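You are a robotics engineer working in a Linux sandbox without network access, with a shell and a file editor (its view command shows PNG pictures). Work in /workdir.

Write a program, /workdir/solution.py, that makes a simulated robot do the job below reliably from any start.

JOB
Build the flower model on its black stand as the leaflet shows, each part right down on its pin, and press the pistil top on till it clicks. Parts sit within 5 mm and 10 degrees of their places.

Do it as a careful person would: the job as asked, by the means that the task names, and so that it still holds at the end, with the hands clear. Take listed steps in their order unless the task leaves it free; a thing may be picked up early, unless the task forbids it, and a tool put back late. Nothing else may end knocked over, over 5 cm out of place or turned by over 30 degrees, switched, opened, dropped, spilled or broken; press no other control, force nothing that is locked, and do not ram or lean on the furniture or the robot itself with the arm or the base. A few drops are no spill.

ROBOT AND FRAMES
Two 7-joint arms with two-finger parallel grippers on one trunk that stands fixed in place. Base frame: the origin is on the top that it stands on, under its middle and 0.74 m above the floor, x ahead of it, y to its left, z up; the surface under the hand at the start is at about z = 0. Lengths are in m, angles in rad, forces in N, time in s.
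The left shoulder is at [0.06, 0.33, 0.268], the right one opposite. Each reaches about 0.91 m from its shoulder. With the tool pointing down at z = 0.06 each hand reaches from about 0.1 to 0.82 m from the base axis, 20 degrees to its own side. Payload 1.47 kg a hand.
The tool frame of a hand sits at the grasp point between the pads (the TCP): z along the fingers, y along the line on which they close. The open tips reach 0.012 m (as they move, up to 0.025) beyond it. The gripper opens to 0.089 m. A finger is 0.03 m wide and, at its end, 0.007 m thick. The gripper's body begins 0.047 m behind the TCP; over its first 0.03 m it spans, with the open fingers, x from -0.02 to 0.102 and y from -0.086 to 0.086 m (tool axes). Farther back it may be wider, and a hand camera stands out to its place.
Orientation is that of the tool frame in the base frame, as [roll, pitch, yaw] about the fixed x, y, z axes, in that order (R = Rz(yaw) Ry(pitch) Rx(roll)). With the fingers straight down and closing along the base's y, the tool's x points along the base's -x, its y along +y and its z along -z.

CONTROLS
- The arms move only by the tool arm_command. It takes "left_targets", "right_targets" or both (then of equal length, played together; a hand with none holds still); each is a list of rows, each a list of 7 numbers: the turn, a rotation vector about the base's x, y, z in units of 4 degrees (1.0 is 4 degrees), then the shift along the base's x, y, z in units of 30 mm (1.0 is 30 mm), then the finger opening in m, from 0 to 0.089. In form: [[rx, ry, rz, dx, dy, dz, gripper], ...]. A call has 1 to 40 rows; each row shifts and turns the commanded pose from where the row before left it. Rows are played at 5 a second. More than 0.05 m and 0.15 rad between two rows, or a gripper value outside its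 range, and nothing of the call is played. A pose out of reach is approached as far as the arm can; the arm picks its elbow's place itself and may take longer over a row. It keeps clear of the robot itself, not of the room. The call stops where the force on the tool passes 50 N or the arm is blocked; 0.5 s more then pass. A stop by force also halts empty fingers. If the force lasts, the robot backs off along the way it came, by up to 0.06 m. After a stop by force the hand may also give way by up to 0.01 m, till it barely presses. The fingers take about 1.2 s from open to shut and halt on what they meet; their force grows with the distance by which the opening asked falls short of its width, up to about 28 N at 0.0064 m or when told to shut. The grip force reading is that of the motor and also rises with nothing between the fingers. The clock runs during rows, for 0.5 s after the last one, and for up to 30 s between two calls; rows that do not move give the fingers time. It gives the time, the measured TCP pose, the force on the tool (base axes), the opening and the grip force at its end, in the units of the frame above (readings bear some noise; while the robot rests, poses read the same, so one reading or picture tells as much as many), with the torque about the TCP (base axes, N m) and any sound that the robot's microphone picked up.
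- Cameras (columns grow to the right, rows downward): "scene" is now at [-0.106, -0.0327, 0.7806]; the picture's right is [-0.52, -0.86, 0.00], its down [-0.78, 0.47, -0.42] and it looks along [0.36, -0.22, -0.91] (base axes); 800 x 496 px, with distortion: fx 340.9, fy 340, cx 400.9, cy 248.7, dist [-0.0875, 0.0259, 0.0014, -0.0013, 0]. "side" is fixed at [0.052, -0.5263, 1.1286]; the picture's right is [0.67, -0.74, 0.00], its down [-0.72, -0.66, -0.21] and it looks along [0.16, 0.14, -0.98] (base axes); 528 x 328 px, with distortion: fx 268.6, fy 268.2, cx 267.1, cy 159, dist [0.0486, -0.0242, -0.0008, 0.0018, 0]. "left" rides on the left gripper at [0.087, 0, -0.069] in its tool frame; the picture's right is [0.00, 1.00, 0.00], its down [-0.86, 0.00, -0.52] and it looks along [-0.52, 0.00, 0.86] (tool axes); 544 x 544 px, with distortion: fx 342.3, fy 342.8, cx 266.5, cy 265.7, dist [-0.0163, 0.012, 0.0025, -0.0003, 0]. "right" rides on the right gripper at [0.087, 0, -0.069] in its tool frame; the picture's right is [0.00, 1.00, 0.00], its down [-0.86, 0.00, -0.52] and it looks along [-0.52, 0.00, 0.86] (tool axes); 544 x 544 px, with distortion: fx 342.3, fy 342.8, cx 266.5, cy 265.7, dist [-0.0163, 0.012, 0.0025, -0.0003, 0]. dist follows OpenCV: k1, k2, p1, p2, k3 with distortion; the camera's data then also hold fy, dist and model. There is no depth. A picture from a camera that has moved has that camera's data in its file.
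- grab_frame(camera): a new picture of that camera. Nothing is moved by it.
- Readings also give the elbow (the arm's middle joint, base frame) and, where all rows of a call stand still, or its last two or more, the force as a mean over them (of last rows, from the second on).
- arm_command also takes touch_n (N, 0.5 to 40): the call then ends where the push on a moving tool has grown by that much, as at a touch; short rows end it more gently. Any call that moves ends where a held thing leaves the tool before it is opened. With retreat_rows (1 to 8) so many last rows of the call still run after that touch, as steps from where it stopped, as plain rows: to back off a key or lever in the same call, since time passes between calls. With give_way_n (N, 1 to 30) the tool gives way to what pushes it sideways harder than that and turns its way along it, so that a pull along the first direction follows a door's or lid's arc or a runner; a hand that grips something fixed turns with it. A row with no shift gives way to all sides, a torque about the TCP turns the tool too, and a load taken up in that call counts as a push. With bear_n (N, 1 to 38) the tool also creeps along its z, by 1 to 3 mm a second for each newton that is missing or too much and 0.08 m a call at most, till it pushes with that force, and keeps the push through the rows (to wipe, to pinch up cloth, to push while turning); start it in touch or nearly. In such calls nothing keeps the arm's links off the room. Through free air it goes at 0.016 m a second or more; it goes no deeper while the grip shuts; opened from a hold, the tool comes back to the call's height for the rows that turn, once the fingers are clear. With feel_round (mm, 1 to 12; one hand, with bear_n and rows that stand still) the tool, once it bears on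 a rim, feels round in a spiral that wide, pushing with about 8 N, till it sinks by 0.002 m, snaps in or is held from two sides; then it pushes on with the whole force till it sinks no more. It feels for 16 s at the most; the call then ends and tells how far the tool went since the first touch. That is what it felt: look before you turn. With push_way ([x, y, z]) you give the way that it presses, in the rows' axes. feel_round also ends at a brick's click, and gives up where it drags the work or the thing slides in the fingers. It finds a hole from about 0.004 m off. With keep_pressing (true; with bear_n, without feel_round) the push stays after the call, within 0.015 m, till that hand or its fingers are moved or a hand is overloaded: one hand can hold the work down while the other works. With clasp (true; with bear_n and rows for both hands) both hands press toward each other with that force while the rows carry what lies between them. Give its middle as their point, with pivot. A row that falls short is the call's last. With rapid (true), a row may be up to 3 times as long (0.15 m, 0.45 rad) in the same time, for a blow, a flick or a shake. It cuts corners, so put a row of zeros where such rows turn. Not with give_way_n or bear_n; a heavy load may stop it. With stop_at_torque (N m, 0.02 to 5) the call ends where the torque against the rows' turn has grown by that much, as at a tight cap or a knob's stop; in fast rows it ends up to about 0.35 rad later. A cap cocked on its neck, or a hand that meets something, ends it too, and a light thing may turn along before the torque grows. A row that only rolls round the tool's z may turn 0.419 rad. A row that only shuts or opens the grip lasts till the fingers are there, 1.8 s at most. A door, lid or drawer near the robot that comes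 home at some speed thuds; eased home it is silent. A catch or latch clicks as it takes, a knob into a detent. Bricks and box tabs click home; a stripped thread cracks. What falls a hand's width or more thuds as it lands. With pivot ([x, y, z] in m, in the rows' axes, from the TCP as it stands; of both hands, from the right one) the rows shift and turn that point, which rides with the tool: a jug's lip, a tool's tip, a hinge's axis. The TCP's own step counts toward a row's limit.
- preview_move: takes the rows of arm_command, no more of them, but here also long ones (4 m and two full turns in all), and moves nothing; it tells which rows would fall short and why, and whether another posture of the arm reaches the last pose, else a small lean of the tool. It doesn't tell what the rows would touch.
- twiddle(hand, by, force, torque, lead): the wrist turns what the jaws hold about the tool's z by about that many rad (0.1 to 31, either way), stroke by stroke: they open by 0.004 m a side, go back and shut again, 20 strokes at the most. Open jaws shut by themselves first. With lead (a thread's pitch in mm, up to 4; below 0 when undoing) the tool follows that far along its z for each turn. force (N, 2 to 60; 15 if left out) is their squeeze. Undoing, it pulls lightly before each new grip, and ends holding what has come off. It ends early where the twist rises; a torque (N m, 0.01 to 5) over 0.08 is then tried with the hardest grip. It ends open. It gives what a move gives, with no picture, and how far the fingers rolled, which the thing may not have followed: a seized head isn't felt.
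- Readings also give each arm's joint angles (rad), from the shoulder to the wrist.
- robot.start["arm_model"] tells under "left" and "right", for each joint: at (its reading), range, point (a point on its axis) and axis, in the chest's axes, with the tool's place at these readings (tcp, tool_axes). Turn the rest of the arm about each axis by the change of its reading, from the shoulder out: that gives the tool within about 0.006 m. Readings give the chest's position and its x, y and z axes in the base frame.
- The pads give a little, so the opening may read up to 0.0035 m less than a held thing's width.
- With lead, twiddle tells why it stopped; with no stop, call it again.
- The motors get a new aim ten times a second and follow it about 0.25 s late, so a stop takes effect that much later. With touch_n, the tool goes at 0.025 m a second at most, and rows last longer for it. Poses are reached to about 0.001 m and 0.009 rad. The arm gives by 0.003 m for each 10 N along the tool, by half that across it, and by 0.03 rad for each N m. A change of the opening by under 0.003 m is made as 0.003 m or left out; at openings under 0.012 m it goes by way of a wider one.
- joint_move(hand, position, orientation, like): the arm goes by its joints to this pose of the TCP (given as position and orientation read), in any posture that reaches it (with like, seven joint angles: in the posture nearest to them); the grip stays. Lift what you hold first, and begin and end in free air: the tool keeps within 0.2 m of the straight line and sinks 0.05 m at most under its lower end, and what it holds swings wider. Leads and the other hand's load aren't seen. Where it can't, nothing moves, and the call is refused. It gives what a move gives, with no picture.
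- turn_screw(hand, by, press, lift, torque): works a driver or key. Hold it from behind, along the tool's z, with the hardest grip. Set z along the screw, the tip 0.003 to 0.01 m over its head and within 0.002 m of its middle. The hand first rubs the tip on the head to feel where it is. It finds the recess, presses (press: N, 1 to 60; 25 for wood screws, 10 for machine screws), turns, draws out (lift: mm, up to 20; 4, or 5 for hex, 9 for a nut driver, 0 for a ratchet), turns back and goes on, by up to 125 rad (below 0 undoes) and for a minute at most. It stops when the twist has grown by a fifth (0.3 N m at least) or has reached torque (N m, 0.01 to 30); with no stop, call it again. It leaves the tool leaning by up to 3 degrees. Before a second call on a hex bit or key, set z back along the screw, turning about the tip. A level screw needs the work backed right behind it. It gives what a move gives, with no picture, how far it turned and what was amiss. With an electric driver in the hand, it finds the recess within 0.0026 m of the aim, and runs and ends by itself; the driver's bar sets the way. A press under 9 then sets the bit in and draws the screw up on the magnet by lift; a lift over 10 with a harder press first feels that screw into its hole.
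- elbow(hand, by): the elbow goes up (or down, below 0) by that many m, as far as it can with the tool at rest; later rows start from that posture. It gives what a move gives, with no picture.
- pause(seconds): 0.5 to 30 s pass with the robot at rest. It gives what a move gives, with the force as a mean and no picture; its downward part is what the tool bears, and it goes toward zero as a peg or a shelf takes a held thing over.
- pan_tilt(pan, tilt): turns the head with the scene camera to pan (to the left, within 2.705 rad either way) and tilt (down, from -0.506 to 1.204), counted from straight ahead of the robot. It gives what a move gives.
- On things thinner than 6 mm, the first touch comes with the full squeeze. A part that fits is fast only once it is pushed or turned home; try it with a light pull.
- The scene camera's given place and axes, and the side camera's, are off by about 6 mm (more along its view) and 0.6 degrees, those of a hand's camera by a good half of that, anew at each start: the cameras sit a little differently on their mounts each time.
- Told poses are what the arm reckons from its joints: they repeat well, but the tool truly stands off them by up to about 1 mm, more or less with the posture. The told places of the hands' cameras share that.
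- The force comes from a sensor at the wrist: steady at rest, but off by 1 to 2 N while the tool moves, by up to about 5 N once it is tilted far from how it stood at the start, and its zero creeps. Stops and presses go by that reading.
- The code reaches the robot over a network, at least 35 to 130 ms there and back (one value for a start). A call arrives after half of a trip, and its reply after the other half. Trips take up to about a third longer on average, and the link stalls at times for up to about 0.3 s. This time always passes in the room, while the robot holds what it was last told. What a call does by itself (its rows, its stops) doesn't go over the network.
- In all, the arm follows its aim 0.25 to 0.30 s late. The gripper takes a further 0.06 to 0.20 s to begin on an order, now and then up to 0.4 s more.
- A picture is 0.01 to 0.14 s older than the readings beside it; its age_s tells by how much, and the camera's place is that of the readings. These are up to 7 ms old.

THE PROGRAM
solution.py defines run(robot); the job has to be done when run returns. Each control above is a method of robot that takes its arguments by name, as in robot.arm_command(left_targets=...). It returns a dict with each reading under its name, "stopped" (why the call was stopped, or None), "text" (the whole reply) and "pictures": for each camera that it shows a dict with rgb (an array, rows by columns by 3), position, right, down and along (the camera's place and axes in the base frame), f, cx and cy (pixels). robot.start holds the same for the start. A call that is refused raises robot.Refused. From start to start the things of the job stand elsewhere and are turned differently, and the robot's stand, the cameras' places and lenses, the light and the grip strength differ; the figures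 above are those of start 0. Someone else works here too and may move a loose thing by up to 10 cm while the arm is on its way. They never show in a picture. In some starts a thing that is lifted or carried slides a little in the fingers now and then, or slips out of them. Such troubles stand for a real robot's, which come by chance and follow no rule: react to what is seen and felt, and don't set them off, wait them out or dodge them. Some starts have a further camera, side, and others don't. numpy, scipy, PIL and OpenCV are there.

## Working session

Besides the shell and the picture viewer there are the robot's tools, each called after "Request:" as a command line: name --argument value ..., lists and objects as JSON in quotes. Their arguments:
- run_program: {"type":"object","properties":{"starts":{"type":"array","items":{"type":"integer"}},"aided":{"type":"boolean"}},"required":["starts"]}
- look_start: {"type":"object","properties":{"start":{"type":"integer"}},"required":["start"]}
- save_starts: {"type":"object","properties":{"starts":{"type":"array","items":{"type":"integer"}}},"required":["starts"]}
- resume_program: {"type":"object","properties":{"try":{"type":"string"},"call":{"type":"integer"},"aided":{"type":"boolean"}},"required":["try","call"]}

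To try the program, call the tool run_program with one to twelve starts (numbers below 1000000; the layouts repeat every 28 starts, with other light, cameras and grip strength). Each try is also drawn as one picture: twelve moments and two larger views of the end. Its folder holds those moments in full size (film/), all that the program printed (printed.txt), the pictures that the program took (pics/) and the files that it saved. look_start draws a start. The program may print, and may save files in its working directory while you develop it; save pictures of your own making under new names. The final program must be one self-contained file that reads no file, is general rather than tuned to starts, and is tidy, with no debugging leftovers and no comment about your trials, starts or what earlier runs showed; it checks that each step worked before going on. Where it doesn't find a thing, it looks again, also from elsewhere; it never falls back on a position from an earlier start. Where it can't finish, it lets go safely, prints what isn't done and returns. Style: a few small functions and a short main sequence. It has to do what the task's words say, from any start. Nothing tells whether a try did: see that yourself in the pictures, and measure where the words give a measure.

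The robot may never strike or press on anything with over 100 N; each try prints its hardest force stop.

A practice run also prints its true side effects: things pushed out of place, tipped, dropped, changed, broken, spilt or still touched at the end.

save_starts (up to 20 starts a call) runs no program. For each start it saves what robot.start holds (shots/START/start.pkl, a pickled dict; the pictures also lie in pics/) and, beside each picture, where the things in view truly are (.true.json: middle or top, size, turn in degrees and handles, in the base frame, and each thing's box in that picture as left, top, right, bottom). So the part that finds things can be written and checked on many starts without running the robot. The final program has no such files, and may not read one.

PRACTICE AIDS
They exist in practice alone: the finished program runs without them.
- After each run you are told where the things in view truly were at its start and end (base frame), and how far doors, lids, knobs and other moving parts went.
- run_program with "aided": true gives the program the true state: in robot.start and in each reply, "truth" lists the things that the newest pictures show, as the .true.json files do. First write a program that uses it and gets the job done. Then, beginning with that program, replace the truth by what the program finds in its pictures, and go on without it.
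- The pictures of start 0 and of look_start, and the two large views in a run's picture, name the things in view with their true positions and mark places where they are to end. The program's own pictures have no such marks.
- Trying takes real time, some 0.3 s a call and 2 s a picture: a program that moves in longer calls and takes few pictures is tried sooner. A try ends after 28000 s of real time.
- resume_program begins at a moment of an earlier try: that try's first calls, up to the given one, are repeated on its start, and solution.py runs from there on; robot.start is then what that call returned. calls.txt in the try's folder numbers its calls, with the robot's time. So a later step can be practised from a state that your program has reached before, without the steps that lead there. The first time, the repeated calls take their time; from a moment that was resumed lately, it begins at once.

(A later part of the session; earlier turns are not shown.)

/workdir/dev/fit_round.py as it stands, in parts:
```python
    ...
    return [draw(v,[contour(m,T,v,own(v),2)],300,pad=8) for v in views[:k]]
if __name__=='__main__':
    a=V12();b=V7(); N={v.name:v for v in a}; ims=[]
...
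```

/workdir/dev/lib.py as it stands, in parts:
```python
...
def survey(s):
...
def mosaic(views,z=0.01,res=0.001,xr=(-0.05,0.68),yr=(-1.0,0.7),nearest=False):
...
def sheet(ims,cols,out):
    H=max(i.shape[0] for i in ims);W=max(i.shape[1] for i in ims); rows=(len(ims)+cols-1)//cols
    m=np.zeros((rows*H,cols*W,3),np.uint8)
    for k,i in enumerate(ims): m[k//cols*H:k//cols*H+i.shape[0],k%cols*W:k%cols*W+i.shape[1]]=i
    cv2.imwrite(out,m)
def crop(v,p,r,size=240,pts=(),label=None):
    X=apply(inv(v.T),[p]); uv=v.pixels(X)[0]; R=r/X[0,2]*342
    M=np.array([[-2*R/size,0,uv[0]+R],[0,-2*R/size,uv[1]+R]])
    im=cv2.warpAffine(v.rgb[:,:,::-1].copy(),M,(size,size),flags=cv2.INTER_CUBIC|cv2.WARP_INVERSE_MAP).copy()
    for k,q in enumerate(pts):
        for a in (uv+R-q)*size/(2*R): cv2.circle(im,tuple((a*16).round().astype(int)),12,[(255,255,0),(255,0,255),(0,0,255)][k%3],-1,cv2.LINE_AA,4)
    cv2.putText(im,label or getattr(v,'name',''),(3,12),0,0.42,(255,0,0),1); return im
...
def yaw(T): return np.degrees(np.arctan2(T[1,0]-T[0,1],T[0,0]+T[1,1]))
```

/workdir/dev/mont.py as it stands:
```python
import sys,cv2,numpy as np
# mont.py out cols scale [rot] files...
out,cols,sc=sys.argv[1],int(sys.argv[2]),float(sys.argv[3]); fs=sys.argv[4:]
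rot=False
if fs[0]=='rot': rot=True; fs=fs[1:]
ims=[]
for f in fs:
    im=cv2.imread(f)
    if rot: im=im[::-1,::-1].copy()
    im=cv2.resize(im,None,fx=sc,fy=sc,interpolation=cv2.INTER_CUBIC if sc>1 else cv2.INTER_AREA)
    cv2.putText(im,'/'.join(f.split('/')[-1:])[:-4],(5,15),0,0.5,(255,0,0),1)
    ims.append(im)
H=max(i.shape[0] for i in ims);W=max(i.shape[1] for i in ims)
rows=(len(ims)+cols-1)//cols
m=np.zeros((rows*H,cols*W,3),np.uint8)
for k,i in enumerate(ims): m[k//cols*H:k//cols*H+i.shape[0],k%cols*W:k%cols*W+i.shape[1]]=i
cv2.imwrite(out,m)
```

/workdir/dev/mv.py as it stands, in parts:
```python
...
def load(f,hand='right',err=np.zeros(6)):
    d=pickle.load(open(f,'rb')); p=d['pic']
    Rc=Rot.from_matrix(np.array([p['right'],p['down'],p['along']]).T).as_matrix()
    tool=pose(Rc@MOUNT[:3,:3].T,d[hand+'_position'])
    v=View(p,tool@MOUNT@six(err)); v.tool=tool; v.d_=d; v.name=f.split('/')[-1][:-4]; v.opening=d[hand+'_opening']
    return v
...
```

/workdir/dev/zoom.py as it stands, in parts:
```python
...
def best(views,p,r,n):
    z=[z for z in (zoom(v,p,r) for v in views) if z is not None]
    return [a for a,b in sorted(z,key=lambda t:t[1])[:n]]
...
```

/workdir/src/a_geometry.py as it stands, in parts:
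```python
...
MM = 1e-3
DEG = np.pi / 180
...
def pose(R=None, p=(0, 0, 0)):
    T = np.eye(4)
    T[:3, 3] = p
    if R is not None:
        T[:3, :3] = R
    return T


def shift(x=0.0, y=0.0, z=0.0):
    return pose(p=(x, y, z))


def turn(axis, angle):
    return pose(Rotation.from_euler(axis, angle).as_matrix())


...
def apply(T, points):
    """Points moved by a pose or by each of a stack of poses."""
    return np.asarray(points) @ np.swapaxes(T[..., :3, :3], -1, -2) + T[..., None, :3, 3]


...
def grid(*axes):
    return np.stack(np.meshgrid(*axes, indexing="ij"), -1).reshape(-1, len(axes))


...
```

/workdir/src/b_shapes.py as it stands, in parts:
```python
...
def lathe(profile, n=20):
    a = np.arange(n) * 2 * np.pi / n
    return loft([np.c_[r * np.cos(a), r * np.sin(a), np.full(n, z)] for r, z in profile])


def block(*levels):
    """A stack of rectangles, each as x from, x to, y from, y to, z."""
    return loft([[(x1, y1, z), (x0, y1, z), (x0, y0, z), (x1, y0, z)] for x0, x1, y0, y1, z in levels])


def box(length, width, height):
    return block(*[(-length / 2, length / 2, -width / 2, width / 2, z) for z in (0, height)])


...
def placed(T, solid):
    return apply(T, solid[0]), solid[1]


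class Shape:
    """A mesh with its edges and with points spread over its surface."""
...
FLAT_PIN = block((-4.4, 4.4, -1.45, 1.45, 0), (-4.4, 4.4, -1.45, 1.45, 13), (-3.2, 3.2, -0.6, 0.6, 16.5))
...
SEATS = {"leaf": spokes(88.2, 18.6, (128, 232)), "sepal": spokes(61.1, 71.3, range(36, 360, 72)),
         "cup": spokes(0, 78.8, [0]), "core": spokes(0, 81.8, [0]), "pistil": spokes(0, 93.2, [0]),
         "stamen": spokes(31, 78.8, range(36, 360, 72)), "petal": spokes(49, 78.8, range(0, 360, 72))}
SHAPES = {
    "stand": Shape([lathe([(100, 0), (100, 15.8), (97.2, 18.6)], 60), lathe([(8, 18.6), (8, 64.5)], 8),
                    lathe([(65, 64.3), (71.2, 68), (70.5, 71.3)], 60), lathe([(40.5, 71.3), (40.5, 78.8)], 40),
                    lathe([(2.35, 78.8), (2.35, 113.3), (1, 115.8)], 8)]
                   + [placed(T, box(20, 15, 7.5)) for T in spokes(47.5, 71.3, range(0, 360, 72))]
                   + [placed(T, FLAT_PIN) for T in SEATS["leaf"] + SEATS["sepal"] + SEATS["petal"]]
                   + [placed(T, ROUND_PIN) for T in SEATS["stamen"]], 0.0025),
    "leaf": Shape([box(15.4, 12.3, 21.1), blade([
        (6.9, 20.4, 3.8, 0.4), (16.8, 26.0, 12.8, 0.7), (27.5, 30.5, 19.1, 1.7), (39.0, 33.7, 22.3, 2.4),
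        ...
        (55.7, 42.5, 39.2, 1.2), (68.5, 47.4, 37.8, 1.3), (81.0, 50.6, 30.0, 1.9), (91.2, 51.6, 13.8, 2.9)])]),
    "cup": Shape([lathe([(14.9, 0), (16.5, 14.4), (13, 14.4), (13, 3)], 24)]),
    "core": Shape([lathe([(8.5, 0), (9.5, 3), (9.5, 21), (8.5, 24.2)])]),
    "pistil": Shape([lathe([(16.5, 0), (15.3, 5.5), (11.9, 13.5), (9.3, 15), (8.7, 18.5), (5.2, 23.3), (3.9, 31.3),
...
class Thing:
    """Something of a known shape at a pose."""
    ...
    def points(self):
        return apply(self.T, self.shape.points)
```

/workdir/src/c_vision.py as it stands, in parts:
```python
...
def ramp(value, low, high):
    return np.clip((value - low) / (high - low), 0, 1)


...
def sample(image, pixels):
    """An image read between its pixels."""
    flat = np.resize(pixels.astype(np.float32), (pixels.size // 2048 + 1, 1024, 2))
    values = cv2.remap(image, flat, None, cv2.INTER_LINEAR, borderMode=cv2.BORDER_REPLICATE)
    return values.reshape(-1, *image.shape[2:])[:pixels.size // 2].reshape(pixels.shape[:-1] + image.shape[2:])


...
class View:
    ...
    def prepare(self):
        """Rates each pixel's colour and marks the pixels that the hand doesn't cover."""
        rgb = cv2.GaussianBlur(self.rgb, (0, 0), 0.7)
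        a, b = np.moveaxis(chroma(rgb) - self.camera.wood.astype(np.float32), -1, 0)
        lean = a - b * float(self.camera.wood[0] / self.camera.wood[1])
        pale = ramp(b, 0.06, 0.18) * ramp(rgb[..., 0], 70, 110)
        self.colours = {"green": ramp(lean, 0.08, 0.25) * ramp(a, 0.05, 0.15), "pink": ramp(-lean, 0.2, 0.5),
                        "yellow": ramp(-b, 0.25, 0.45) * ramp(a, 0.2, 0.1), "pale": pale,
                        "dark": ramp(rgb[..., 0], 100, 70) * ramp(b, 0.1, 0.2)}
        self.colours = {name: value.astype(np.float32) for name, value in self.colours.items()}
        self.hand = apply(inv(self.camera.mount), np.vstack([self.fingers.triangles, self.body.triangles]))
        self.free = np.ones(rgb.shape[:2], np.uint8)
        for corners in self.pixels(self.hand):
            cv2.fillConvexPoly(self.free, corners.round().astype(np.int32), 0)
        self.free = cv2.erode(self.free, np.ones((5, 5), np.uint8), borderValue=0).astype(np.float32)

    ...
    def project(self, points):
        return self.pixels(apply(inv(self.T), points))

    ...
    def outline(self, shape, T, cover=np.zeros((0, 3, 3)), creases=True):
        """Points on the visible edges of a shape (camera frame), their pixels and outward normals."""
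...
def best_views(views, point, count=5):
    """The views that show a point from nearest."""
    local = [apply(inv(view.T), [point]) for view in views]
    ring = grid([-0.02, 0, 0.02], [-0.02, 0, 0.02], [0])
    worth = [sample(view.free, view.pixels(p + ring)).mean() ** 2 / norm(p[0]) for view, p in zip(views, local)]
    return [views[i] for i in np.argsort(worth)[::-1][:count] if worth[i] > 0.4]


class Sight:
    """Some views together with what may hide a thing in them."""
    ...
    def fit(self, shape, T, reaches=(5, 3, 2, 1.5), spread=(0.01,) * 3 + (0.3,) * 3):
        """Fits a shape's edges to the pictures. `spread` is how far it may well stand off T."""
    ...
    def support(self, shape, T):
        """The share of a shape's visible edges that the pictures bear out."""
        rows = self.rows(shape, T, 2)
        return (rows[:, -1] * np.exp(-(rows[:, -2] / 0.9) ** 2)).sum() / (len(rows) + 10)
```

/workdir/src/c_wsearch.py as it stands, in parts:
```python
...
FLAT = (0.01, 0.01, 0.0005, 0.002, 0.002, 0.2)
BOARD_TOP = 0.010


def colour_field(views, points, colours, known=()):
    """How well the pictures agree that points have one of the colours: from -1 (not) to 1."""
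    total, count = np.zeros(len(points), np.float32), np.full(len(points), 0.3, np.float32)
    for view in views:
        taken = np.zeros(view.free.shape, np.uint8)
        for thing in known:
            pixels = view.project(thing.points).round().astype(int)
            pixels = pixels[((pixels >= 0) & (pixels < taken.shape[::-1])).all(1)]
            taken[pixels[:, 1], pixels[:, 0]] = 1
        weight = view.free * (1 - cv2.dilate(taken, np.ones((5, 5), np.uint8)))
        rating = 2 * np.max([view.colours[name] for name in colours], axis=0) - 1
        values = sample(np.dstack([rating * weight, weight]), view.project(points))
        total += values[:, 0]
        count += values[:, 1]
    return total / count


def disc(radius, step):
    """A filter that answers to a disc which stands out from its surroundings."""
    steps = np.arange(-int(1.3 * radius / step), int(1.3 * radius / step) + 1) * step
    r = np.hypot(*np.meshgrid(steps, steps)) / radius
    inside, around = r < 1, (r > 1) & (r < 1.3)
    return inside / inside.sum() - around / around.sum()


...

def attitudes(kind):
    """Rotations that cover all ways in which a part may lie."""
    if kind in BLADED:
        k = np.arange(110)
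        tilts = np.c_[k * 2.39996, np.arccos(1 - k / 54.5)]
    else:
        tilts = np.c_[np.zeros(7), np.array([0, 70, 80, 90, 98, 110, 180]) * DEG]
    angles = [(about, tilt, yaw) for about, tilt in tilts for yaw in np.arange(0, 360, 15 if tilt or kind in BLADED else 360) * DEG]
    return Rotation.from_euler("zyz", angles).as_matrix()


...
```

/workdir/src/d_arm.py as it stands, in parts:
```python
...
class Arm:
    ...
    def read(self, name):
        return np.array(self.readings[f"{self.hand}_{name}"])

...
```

View /workdir/my/a.png

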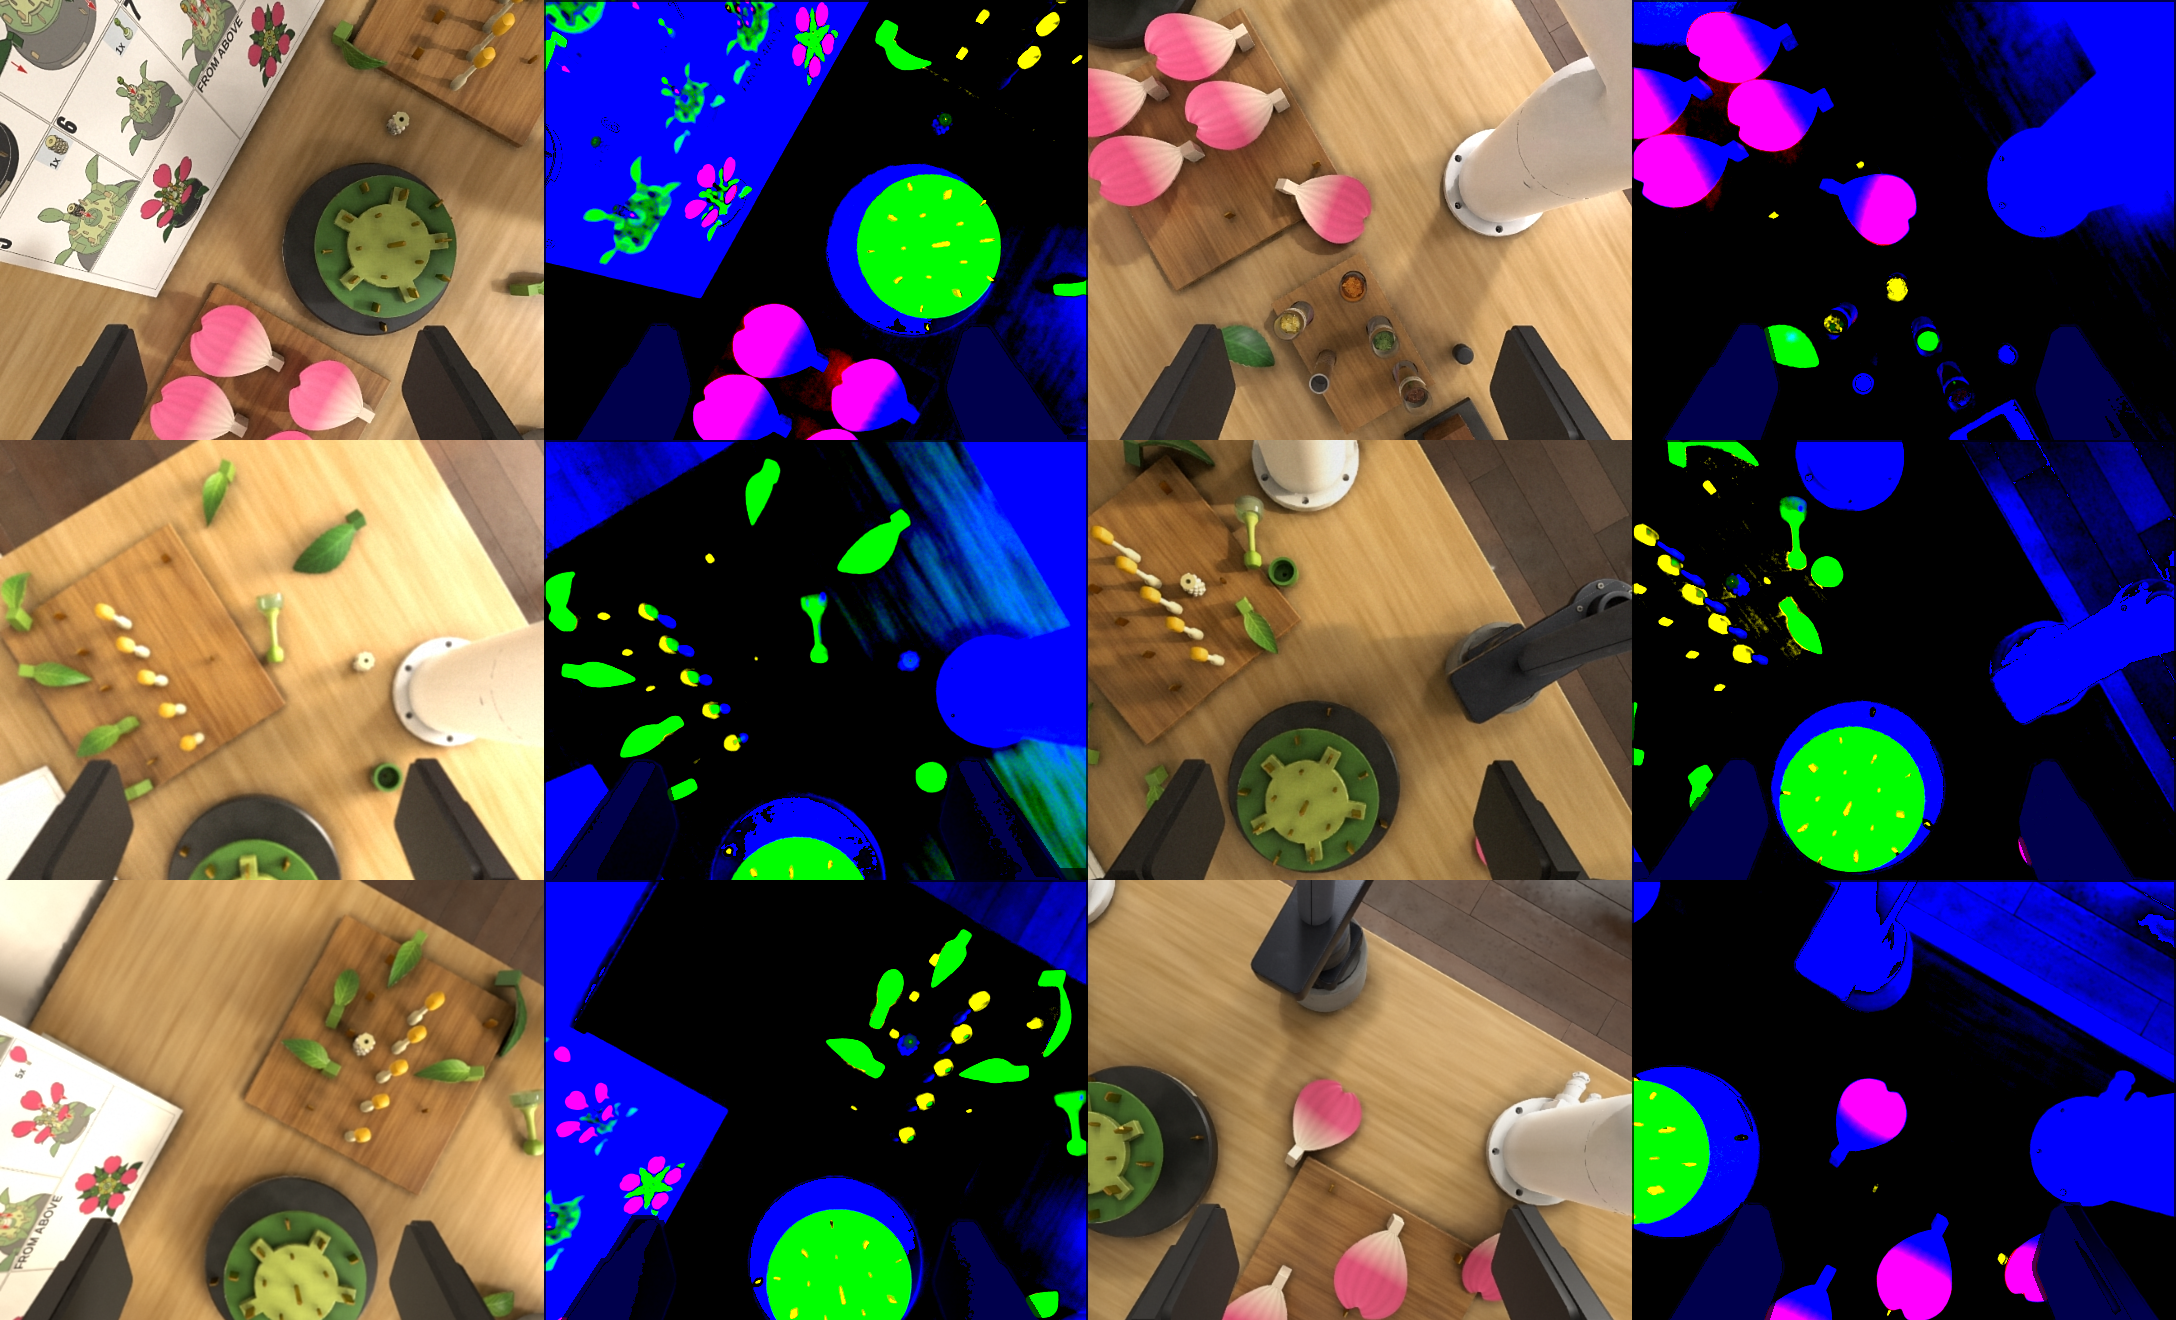

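```bash
cd /workdir; cat > dev/t7.py <<'E'
from lib import *
ims=[]
for s in range(14):
    views,cams=survey(s); T=pickle.load(open(f'my/stand{s}.pkl','rb'))
    p=np.array([0.3,T[1,3]+0.53,0.05])
    for v in best_views(views,p,2): ims.append(crop(v,p,0.15,260,label=f'{s} {v.name}'))
sheet(ims,7,'my/a.png')
E
python dev/t7.py; python dev/mont.py my/b.png 3 0.8 shots/{7,10,12}/pics/000_scene.png shots/{6,8,13}/pics/000_scene.png
```

```text
(no output)
```

View /workdir/my/a.png

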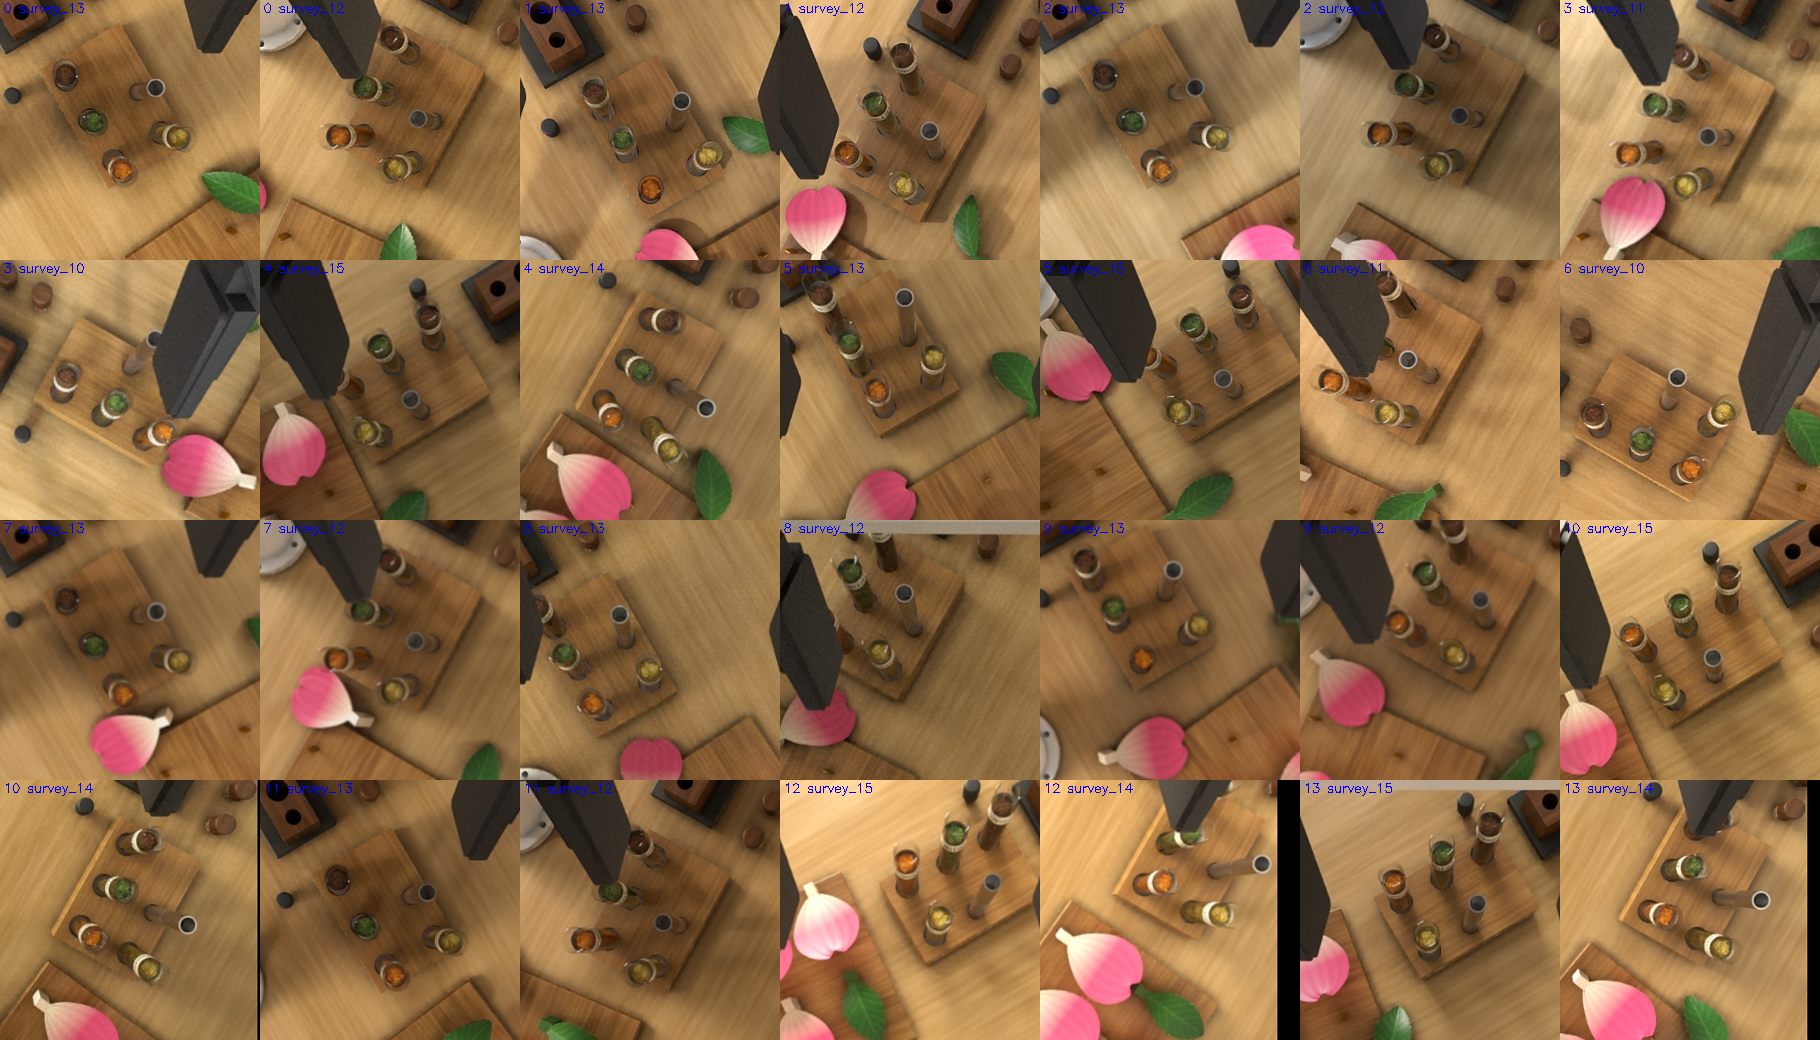

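View /workdir/my/b.png

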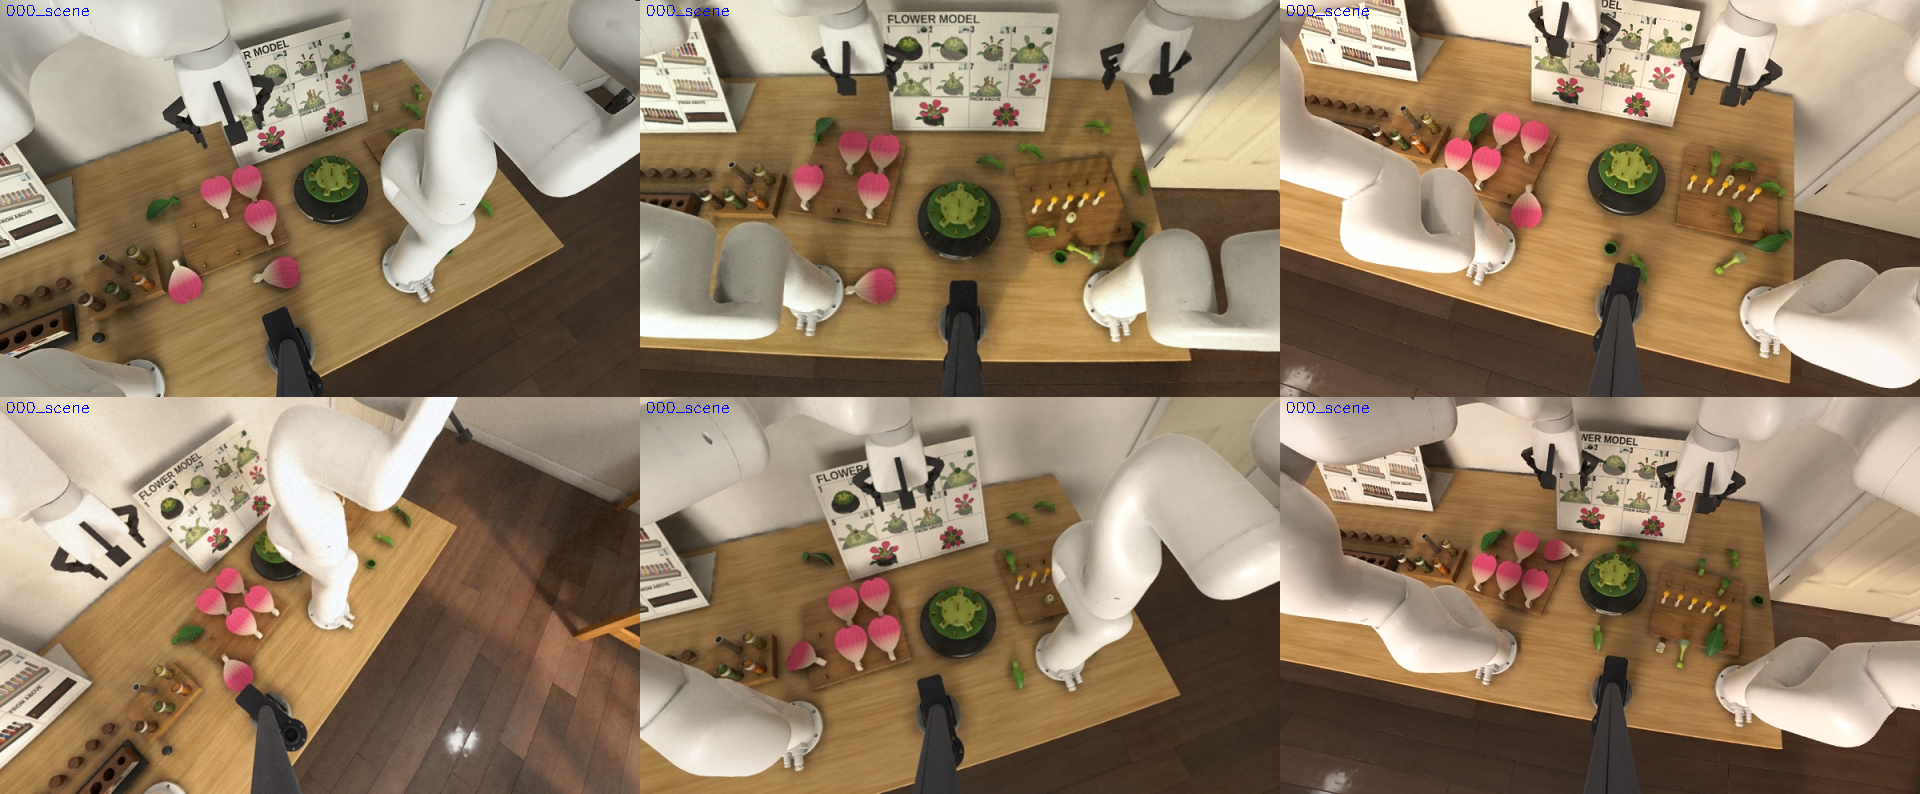

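```bash
cd /workdir; cat > dev/t7.py <<'E'
from lib import *
def gridded(im,xr,yr,res,step=0.05,label=''):
    for x in np.arange(np.ceil(xr[0]/step)*step,xr[1],step):
        r=int((xr[1]-x)/res); cv2.line(im,(0,r),(12,r),(255,0,0),1); cv2.putText(im,'%.0f'%(x*1000),(14,r+4),0,.35,(255,0,0),1)
        for y in np.arange(np.ceil(yr[0]/step)*step,yr[1],step): cv2.drawMarker(im,(int((yr[1]-y)/res),r),(255,255,0),0,5)
    for y in np.arange(np.ceil(yr[0]/step)*step,yr[1],step):
        c=int((yr[1]-y)/res); cv2.putText(im,'%.0f'%(y*1000),(c-10,10),0,.35,(255,0,0),1)
    cv2.putText(im,label,(40,im.shape[0]-5),0,.5,(0,0,255),1); return im
if __name__=='__main__':
    views,cams=survey(3); ims=[]
    xr,yr=(0.17,0.39),(-0.02,0.26)
    for z in (0.0,0.03,0.045,0.06,0.09,0.105,0.12,0.135): ims.append(gridded(mosaic(best_views(views,np.array([.28,.11,.05]),5),z,0.0006,xr,yr),xr,yr,0.0006,label=str(z)))
    sheet(ims,4,'my/a.png')
E
python dev/t7.py
```

```text
(no output)
```

View /workdir/my/a.png

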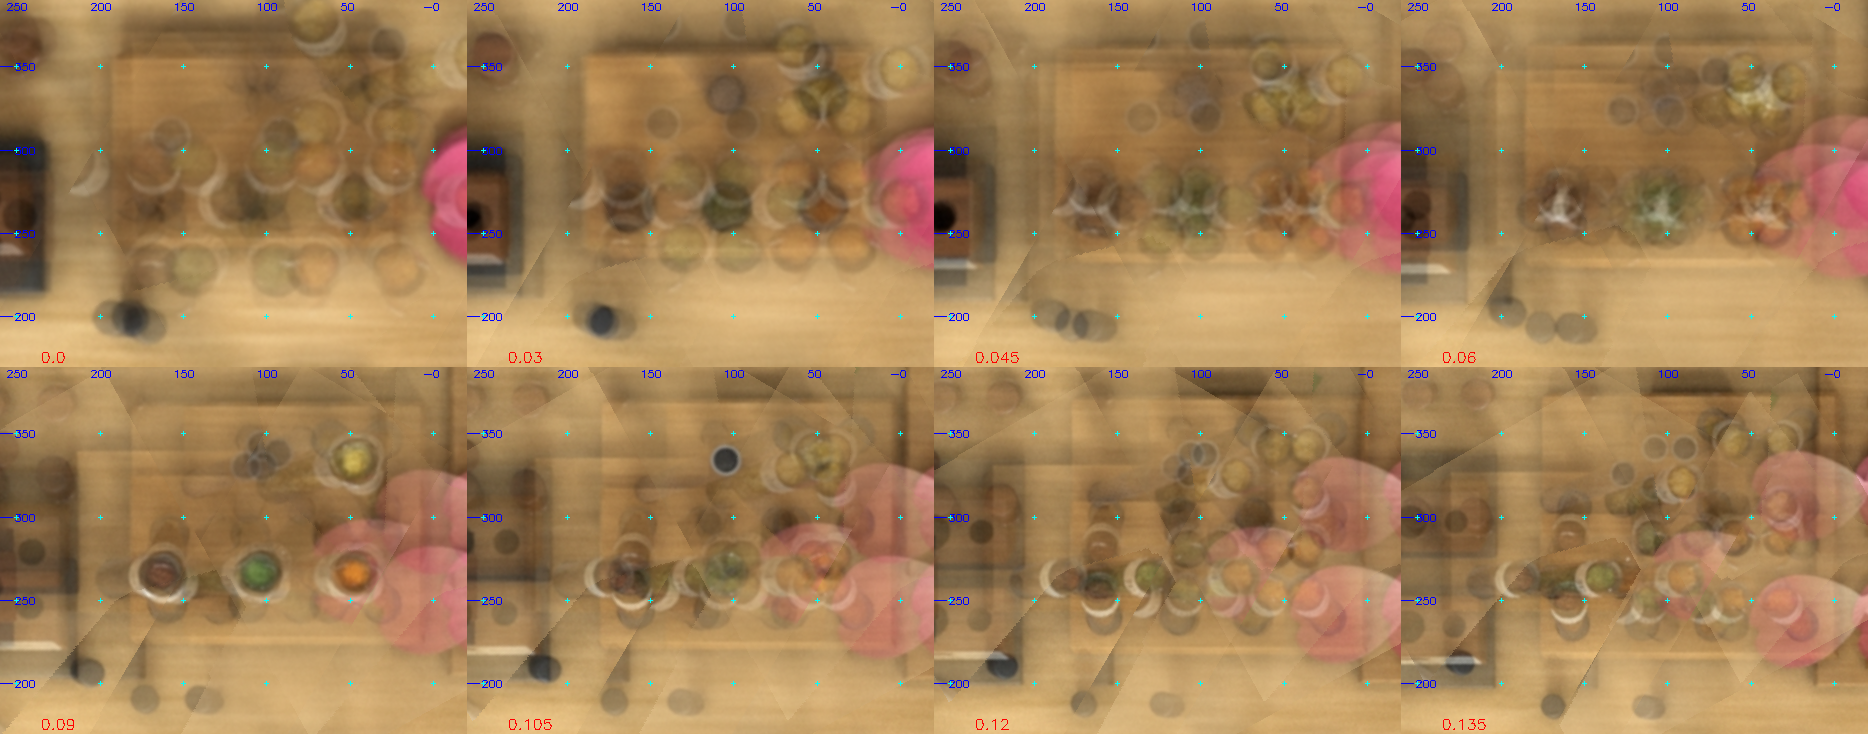

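```bash
cd /workdir; python - <<'E'
s=open('src/b_shapes.py').read()
s=s.replace('''    "leaf": Shape([box(15.4''','''    "board": Shape([box(240, 252, 10)], 0.0025),
    "leaflet": Shape([block((0, 4, -210, 210, 0), (90, 94, -210, 210, 290)), block((4, 130, -210, 210, 0), (4, 130, -210, 210, 3))], 0.005),
    "spices": Shape([box(122, 172, 30), placed(shift(-0.102, 0.075), lathe([(10, 0), (10, 22)], 8)),
                     block((-84, 11, 128, 500, 0), (-84, 11, 128, 500, 70)),
                     block((208, 212, 105, 525, 0), (298, 302, 105, 525, 290))]
                    + [placed(shift(x * MM, y * MM), lathe([(14, 30), (14, 107)], 10))
                       for x, y in ((-32, 58), (-32, 0), (-32, -58), (35, -58), (35, 0))], 0.004),
    "leaf": Shape([box(15.4''')
s=s.replace('''"core": Shape([lathe([(8.5, 0), (9.5, 3), (9.5, 21), (8.5, 24.2)])]),''','''"core": Shape([lathe([(2.6, 12), (2.6, 0), (8.5, 0), (9.5, 3), (9.5, 21), (8.5, 24.2), (2.6, 24.2), (2.6, 12.1)])]),''')
s=s.replace('''lathe([(14.9, 0), (16.5, 14.4), (13, 14.4), (13, 3)], 24)''','''lathe([(14.9, 0), (16.5, 14.4), (13, 14.4), (13, 3)], 24)''')
open('src/b_shapes.py','w').write(s)
s=open('src/c_vision.py').read()
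a=s.index("        pale = ramp(b"); b=s.index("        self.colours = {name: value")
s=s[:a]+'''        red, clipped = rgb[..., 0], ramp(rgb[..., 0], 240, 252)
        light = red / np.percentile(red[(np.abs(a) < 0.15) & (np.abs(b) < 0.15) | (red > 245)], 60)
        pink = ramp(-lean, 0.2, 0.5) * ramp(b, 0.1, 0.3)
        self.colours = {"green": ramp(lean, 0.08, 0.25) * ramp(a, 0.05, 0.15) * (1 - clipped), "pink": pink,
                        "yellow": ramp(-b, 0.25, 0.45) * ramp(a - 0.1 * clipped, 0.2, 0.1),
                        "pale": ramp(b, 0.05, 0.16) * ramp(light, 0.45, 0.65) * (1 - pink),
                        "dark": ramp(light, 0.65, 0.45) * ramp(b, 0.1, 0.2),
                        "board": ramp(-a - b, 0.05, 0.25) * (1 - pink)}
'''+s[b:]
open('src/c_vision.py','w').write(s)

s=open('src/c_wsearch.py').read()
a=s.index("def disc(radius"); b=s.index("def attitudes")
s=s[:a]+'''def circle(radius, x=0, y=0):
    a = np.arange(24) * np.pi / 12
    return np.c_[x + radius * np.cos(a), y + radius * np.sin(a)]


def rectangle(x0, x1, y0, y1):
    return np.array([(x0, y0), (x1, y0), (x1, y1), (x0, y1)])


def stand_out(image, outline, yaw=0.0, width=3):
    """How much an outline (mm), set on each cell of a top view, differs from what is around it."""
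    cells = apply(turn("z", yaw), np.c_[outline, 0 * outline[:, 0]])[:, 1::-1] * MM / CELL
    half = int(np.abs(cells).max()) + width + 2
    inside = cv2.fillConvexPoly(np.zeros((2 * half + 1,) * 2, np.uint8), (16 * (cells + half)).astype(np.int32), 1, shift=4)
    brush = cv2.getStructuringElement(cv2.MORPH_ELLIPSE, (2 * width + 1,) * 2)
    inner, outer = inside - cv2.erode(inside, brush), cv2.dilate(inside, brush) - inside
    return cv2.filter2D(image, -1, inner / inner.sum() - outer / outer.sum(), borderType=cv2.BORDER_CONSTANT)


def locate(views, marks, allowed, yaws=(0,), known=()):
    """Where on the table some marks (colours, height, outline) show best."""
    tops = [colour_field(views, TABLE + (0, 0, z * MM), colours, known).reshape(TABLE.shape[:2]) for colours, z, _ in marks]
    scores = np.array([sum(stand_out(top, mark[2], yaw * DEG) for top, mark in zip(tops, marks)) for yaw in yaws])
    k, i, j = np.unravel_index(np.where(allowed, scores, -9).argmax(), scores.shape)
    print('locate', scores[k, i, j] / len(marks))
    return pose(p=TABLE[i, j]) @ turn("z", yaws[k] * DEG)


def find_stand(views):
    shape = SHAPES["stand"]
    T = locate(views, [(["green"], 72, circle(71)), (["green", "dark"], 18, circle(100))], True)
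    sight = Sight(best_views(views, T[:3, 3] + (0, 0, 0.07), 4))
    T = max((sight.fit(shape, T @ turn("z", yaw * DEG), (5, 3, 2), FLAT) for yaw in range(0, 72, 9)),
            key=lambda T: sight.support(shape, T))
    sight = Sight(best_views(views, T[:3, 3], 8), [Thing("stand", T @ shift(z=-0.002))])
    pins = Shape([placed(seat, FLAT_PIN) for seat in SEATS["leaf"]])
    T = max((T @ turn("z", yaw * DEG) for yaw in range(0, 360, 72)), key=lambda T: sight.support(pins, T))
    return Thing("stand", Sight(sight.views).fit(shape, T, (2, 1.5), FLAT))


def find_furnishings(views, stand):
    """The things around the stand that must be left alone."""
    ahead, left = np.moveaxis(TABLE[..., :2] - stand.T[:2, 3], -1, 0)
    board = [(["board"], 10, rectangle(-120, 120, -126, 126))]
    spices = [(["green"], 85, circle(9, -32, 0)), (["yellow"], 85, circle(9, -32, -58)),
              (["dark"], 15, circle(9, -102, 75)), (["dark"], 105, circle(7, 35, 0))]
    found = []
    for kind, marks, allowed, yaws in (
            ("board", board, (left > 0.2) & (left < 0.4), range(-16, 17, 2)),
            ("board", board, (left < -0.2) & (left > -0.4), range(-16, 17, 2)),
            ("leaflet", [(["pale"], 8, rectangle(0, 200, -210, 210))], (ahead > 0.08) & (abs(left) < 0.2), range(-10, 11)),
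            ("spices", spices, abs(left) > 0.3, [0])):
        T = locate(views, marks, allowed, yaws, [stand])
        if kind != "spices":
            T = Sight(best_views(views, T[:3, 3], 6), [stand]).fit(SHAPES[kind], T, (5, 3, 2), FLAT)
        found.append(Thing(kind, T))
    return found


'''+s[b:]
s=s.replace('BOARD_TOP = 0.010\n','''BOARD_TOP, CELL = 0.010, 0.004
TABLE = grid(np.arange(-0.06, 0.68, CELL), np.arange(-1.05, 0.8, CELL), [0]).reshape(185, -1, 3)
''')
s=s.replace('''    total, count = np.zeros(len(points), np.float32), np.full(len(points), 0.3, np.float32)''','''    total, count, points = 0, 0.3, points.astype(np.float32)''')
s=s.replace('''        total += values[:, 0]
        count += values[:, 1]''','''        total, count = total + values[..., 0], count + values[..., 1]''')
s=s.replace("known).reshape(TABLE.shape[:2]) for","known) for")
open('src/c_wsearch.py','w').write(s)
E
cat > dev/t4.py <<'E'
from lib import *
ims=[]
for s in range(14):
    views,cams=survey(s); t=time.time()
    st=find_stand(views); F=find_furnishings(views,st)
    print(s,[(f.T[:2,3]/MM).round().tolist()+[round(float(yaw(f.T)),1)] for f in [st]+F],round(time.time()-t,1))
    pickle.dump([(f.kind,f.T) for f in [st]+F],open(f'my/furn{s}.pkl','wb'))
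    if s in (0,5,10,12):
        for f in F:
            v=best_views(views,f.T[:3,3],1)[0]; ims.append(crop(v,f.T[:3,3],0.24,400,[v.outline(f.shape,f.T,v.hand)[1]]))
sheet(ims,4,'my/a.png')
E
python dev/t4.py | awk '/^locate/{printf "%.2f ",$2;next}{print}'
```

```text
0.56 0.67 0.62 0.77 0.84 0 [[369.0, -257.0, 172.2], [346.0, 8.0, 4.2], [359.0, -536.0, 2.0], [509.0, -286.0, 1.0], [300.0, 306.0, 0.0]] 2.2
0.56 0.61 0.84 0.81 0.82 1 [[317.0, -123.0, -1.1], [338.0, 124.0, 0.0], [335.0, -446.0, 0.4], [508.0, -161.0, 0.3], [300.0, 406.0, 0.0]] 2.3
0.57 0.75 0.78 0.76 0.86 2 [[314.0, -260.0, -0.0], [365.0, 6.0, -1.3], [317.0, -557.0, -2.2], [508.0, -255.0, -2.1], [300.0, 302.0, 0.0]] 2.3
0.58 0.57 0.82 0.88 0.81 3 [[325.0, -436.0, -99.0], [339.0, -175.0, 0.0], [338.0, -746.0, -0.2], [488.0, -449.0, 0.9], [300.0, 106.0, 0.0]] 2.3
0.60 0.62 0.66 0.82 0.76 4 [[343.0, -42.0, -17.1], [342.0, 268.0, -5.0], [332.0, -345.0, 0.0], [506.0, -45.0, -0.5], [300.0, 506.0, 0.0]] 2.2
0.55 0.68 0.58 0.85 0.71 5 [[301.0, -89.0, 1.9], [317.0, 222.0, 1.7], [324.0, -345.0, -3.7], [521.0, -72.0, 0.5], [300.0, 502.0, 0.0]] 2.2
0.61 0.59 0.77 0.93 0.77 6 [[309.0, -392.0, 5.1], [272.0, -130.0, 5.0], [289.0, -695.0, 0.1], [468.0, -397.0, 0.9], [248.0, 154.0, 0.0]] 2.1
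0.54 0.67 0.78 0.82 0.83 7 [[333.0, -254.0, -74.8], [365.0, 27.0, -1.5], [337.0, -546.0, -0.1], [515.0, -261.0, 1.4], [300.0, 302.0, 0.0]] 2.2
0.59 0.57 0.67 0.89 0.69 8 [[220.0, -107.0, -94.7], [265.0, 165.0, 3.5], [283.0, -396.0, 0.1], [438.0, -56.0, 3.8], [248.0, 454.0, 0.0]] 2.2
0.57 0.58 0.72 0.88 0.73 9 [[347.0, -192.0, 95.3], [312.0, 118.0, 5.2], [337.0, -445.0, 0.0], [494.0, -66.0, -3.0], [300.0, 402.0, 0.0]] 2.4
0.57 0.65 0.85 0.81 0.69 10 [[246.0, 13.0, -4.2], [363.0, 297.0, -6.8], [295.0, -271.0, 9.2], [517.0, -8.0, 0.6], [300.0, 554.0, 0.0]] 2.2
0.55 0.65 0.83 0.80 0.82 11 [[337.0, -225.0, 179.3], [242.0, 34.0, 6.1], [339.0, -544.0, -0.0], [492.0, -232.0, -0.7], [300.0, 306.0, 0.0]] 2.3
0.54 0.57 0.70 0.81 0.72 12 [[317.0, 50.0, -88.2], [307.0, 399.0, -5.4], [342.0, -215.0, 1.3], [515.0, 169.0, 0.5], [300.0, 654.0, 0.0]] 2.3
0.55 0.56 0.70 0.80 0.71 13 [[315.0, 40.0, -0.0], [322.0, 333.0, -9.9], [283.0, -215.0, -6.0], [498.0, 44.0, 1.4], [300.0, 606.0, 0.0]] 2.5
```

```bash
cd /workdir; cat > dev/t8.py <<'E'
from lib import *
from t7 import gridded
import warnings; warnings.simplefilter('ignore')
xs=np.arange(.15,-.15,-.0005); acc={1:[],2:[]}; ye={1:[],2:[]}
for s in range(14):
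    views,cams=survey(s); F=pickle.load(open(f'my/furn{s}.pkl','rb'))
    for k in (1,2):
        T=F[k][1]; vs=best_views(views,T[:3,3],5)
        for z,store in ((0.010,acc),(0.018,ye)):
            P=apply(T,grid(xs,xs,[z])); st=[]
            for v in vs:
                uv=v.project(P); c=sample(v.rgb,uv).astype(np.float32); c[sample(v.free,uv)<.5]=np.nan; st.append(c)
            store[k].append(np.nanmean(st,0))
ims=[gridded(np.clip((np.nan_to_num(np.nanmedian(a[k],0))-40)*1.4,0,255).reshape(len(xs),-1,3).astype(np.uint8)[...,::-1].copy(),(-.15,.15),(-.15,.15),.0005) for a in (acc,ye) for k in (1,2)]
sheet(ims,2,'my/b.png')
E
python dev/t8.py
```

```text
(no output)
```

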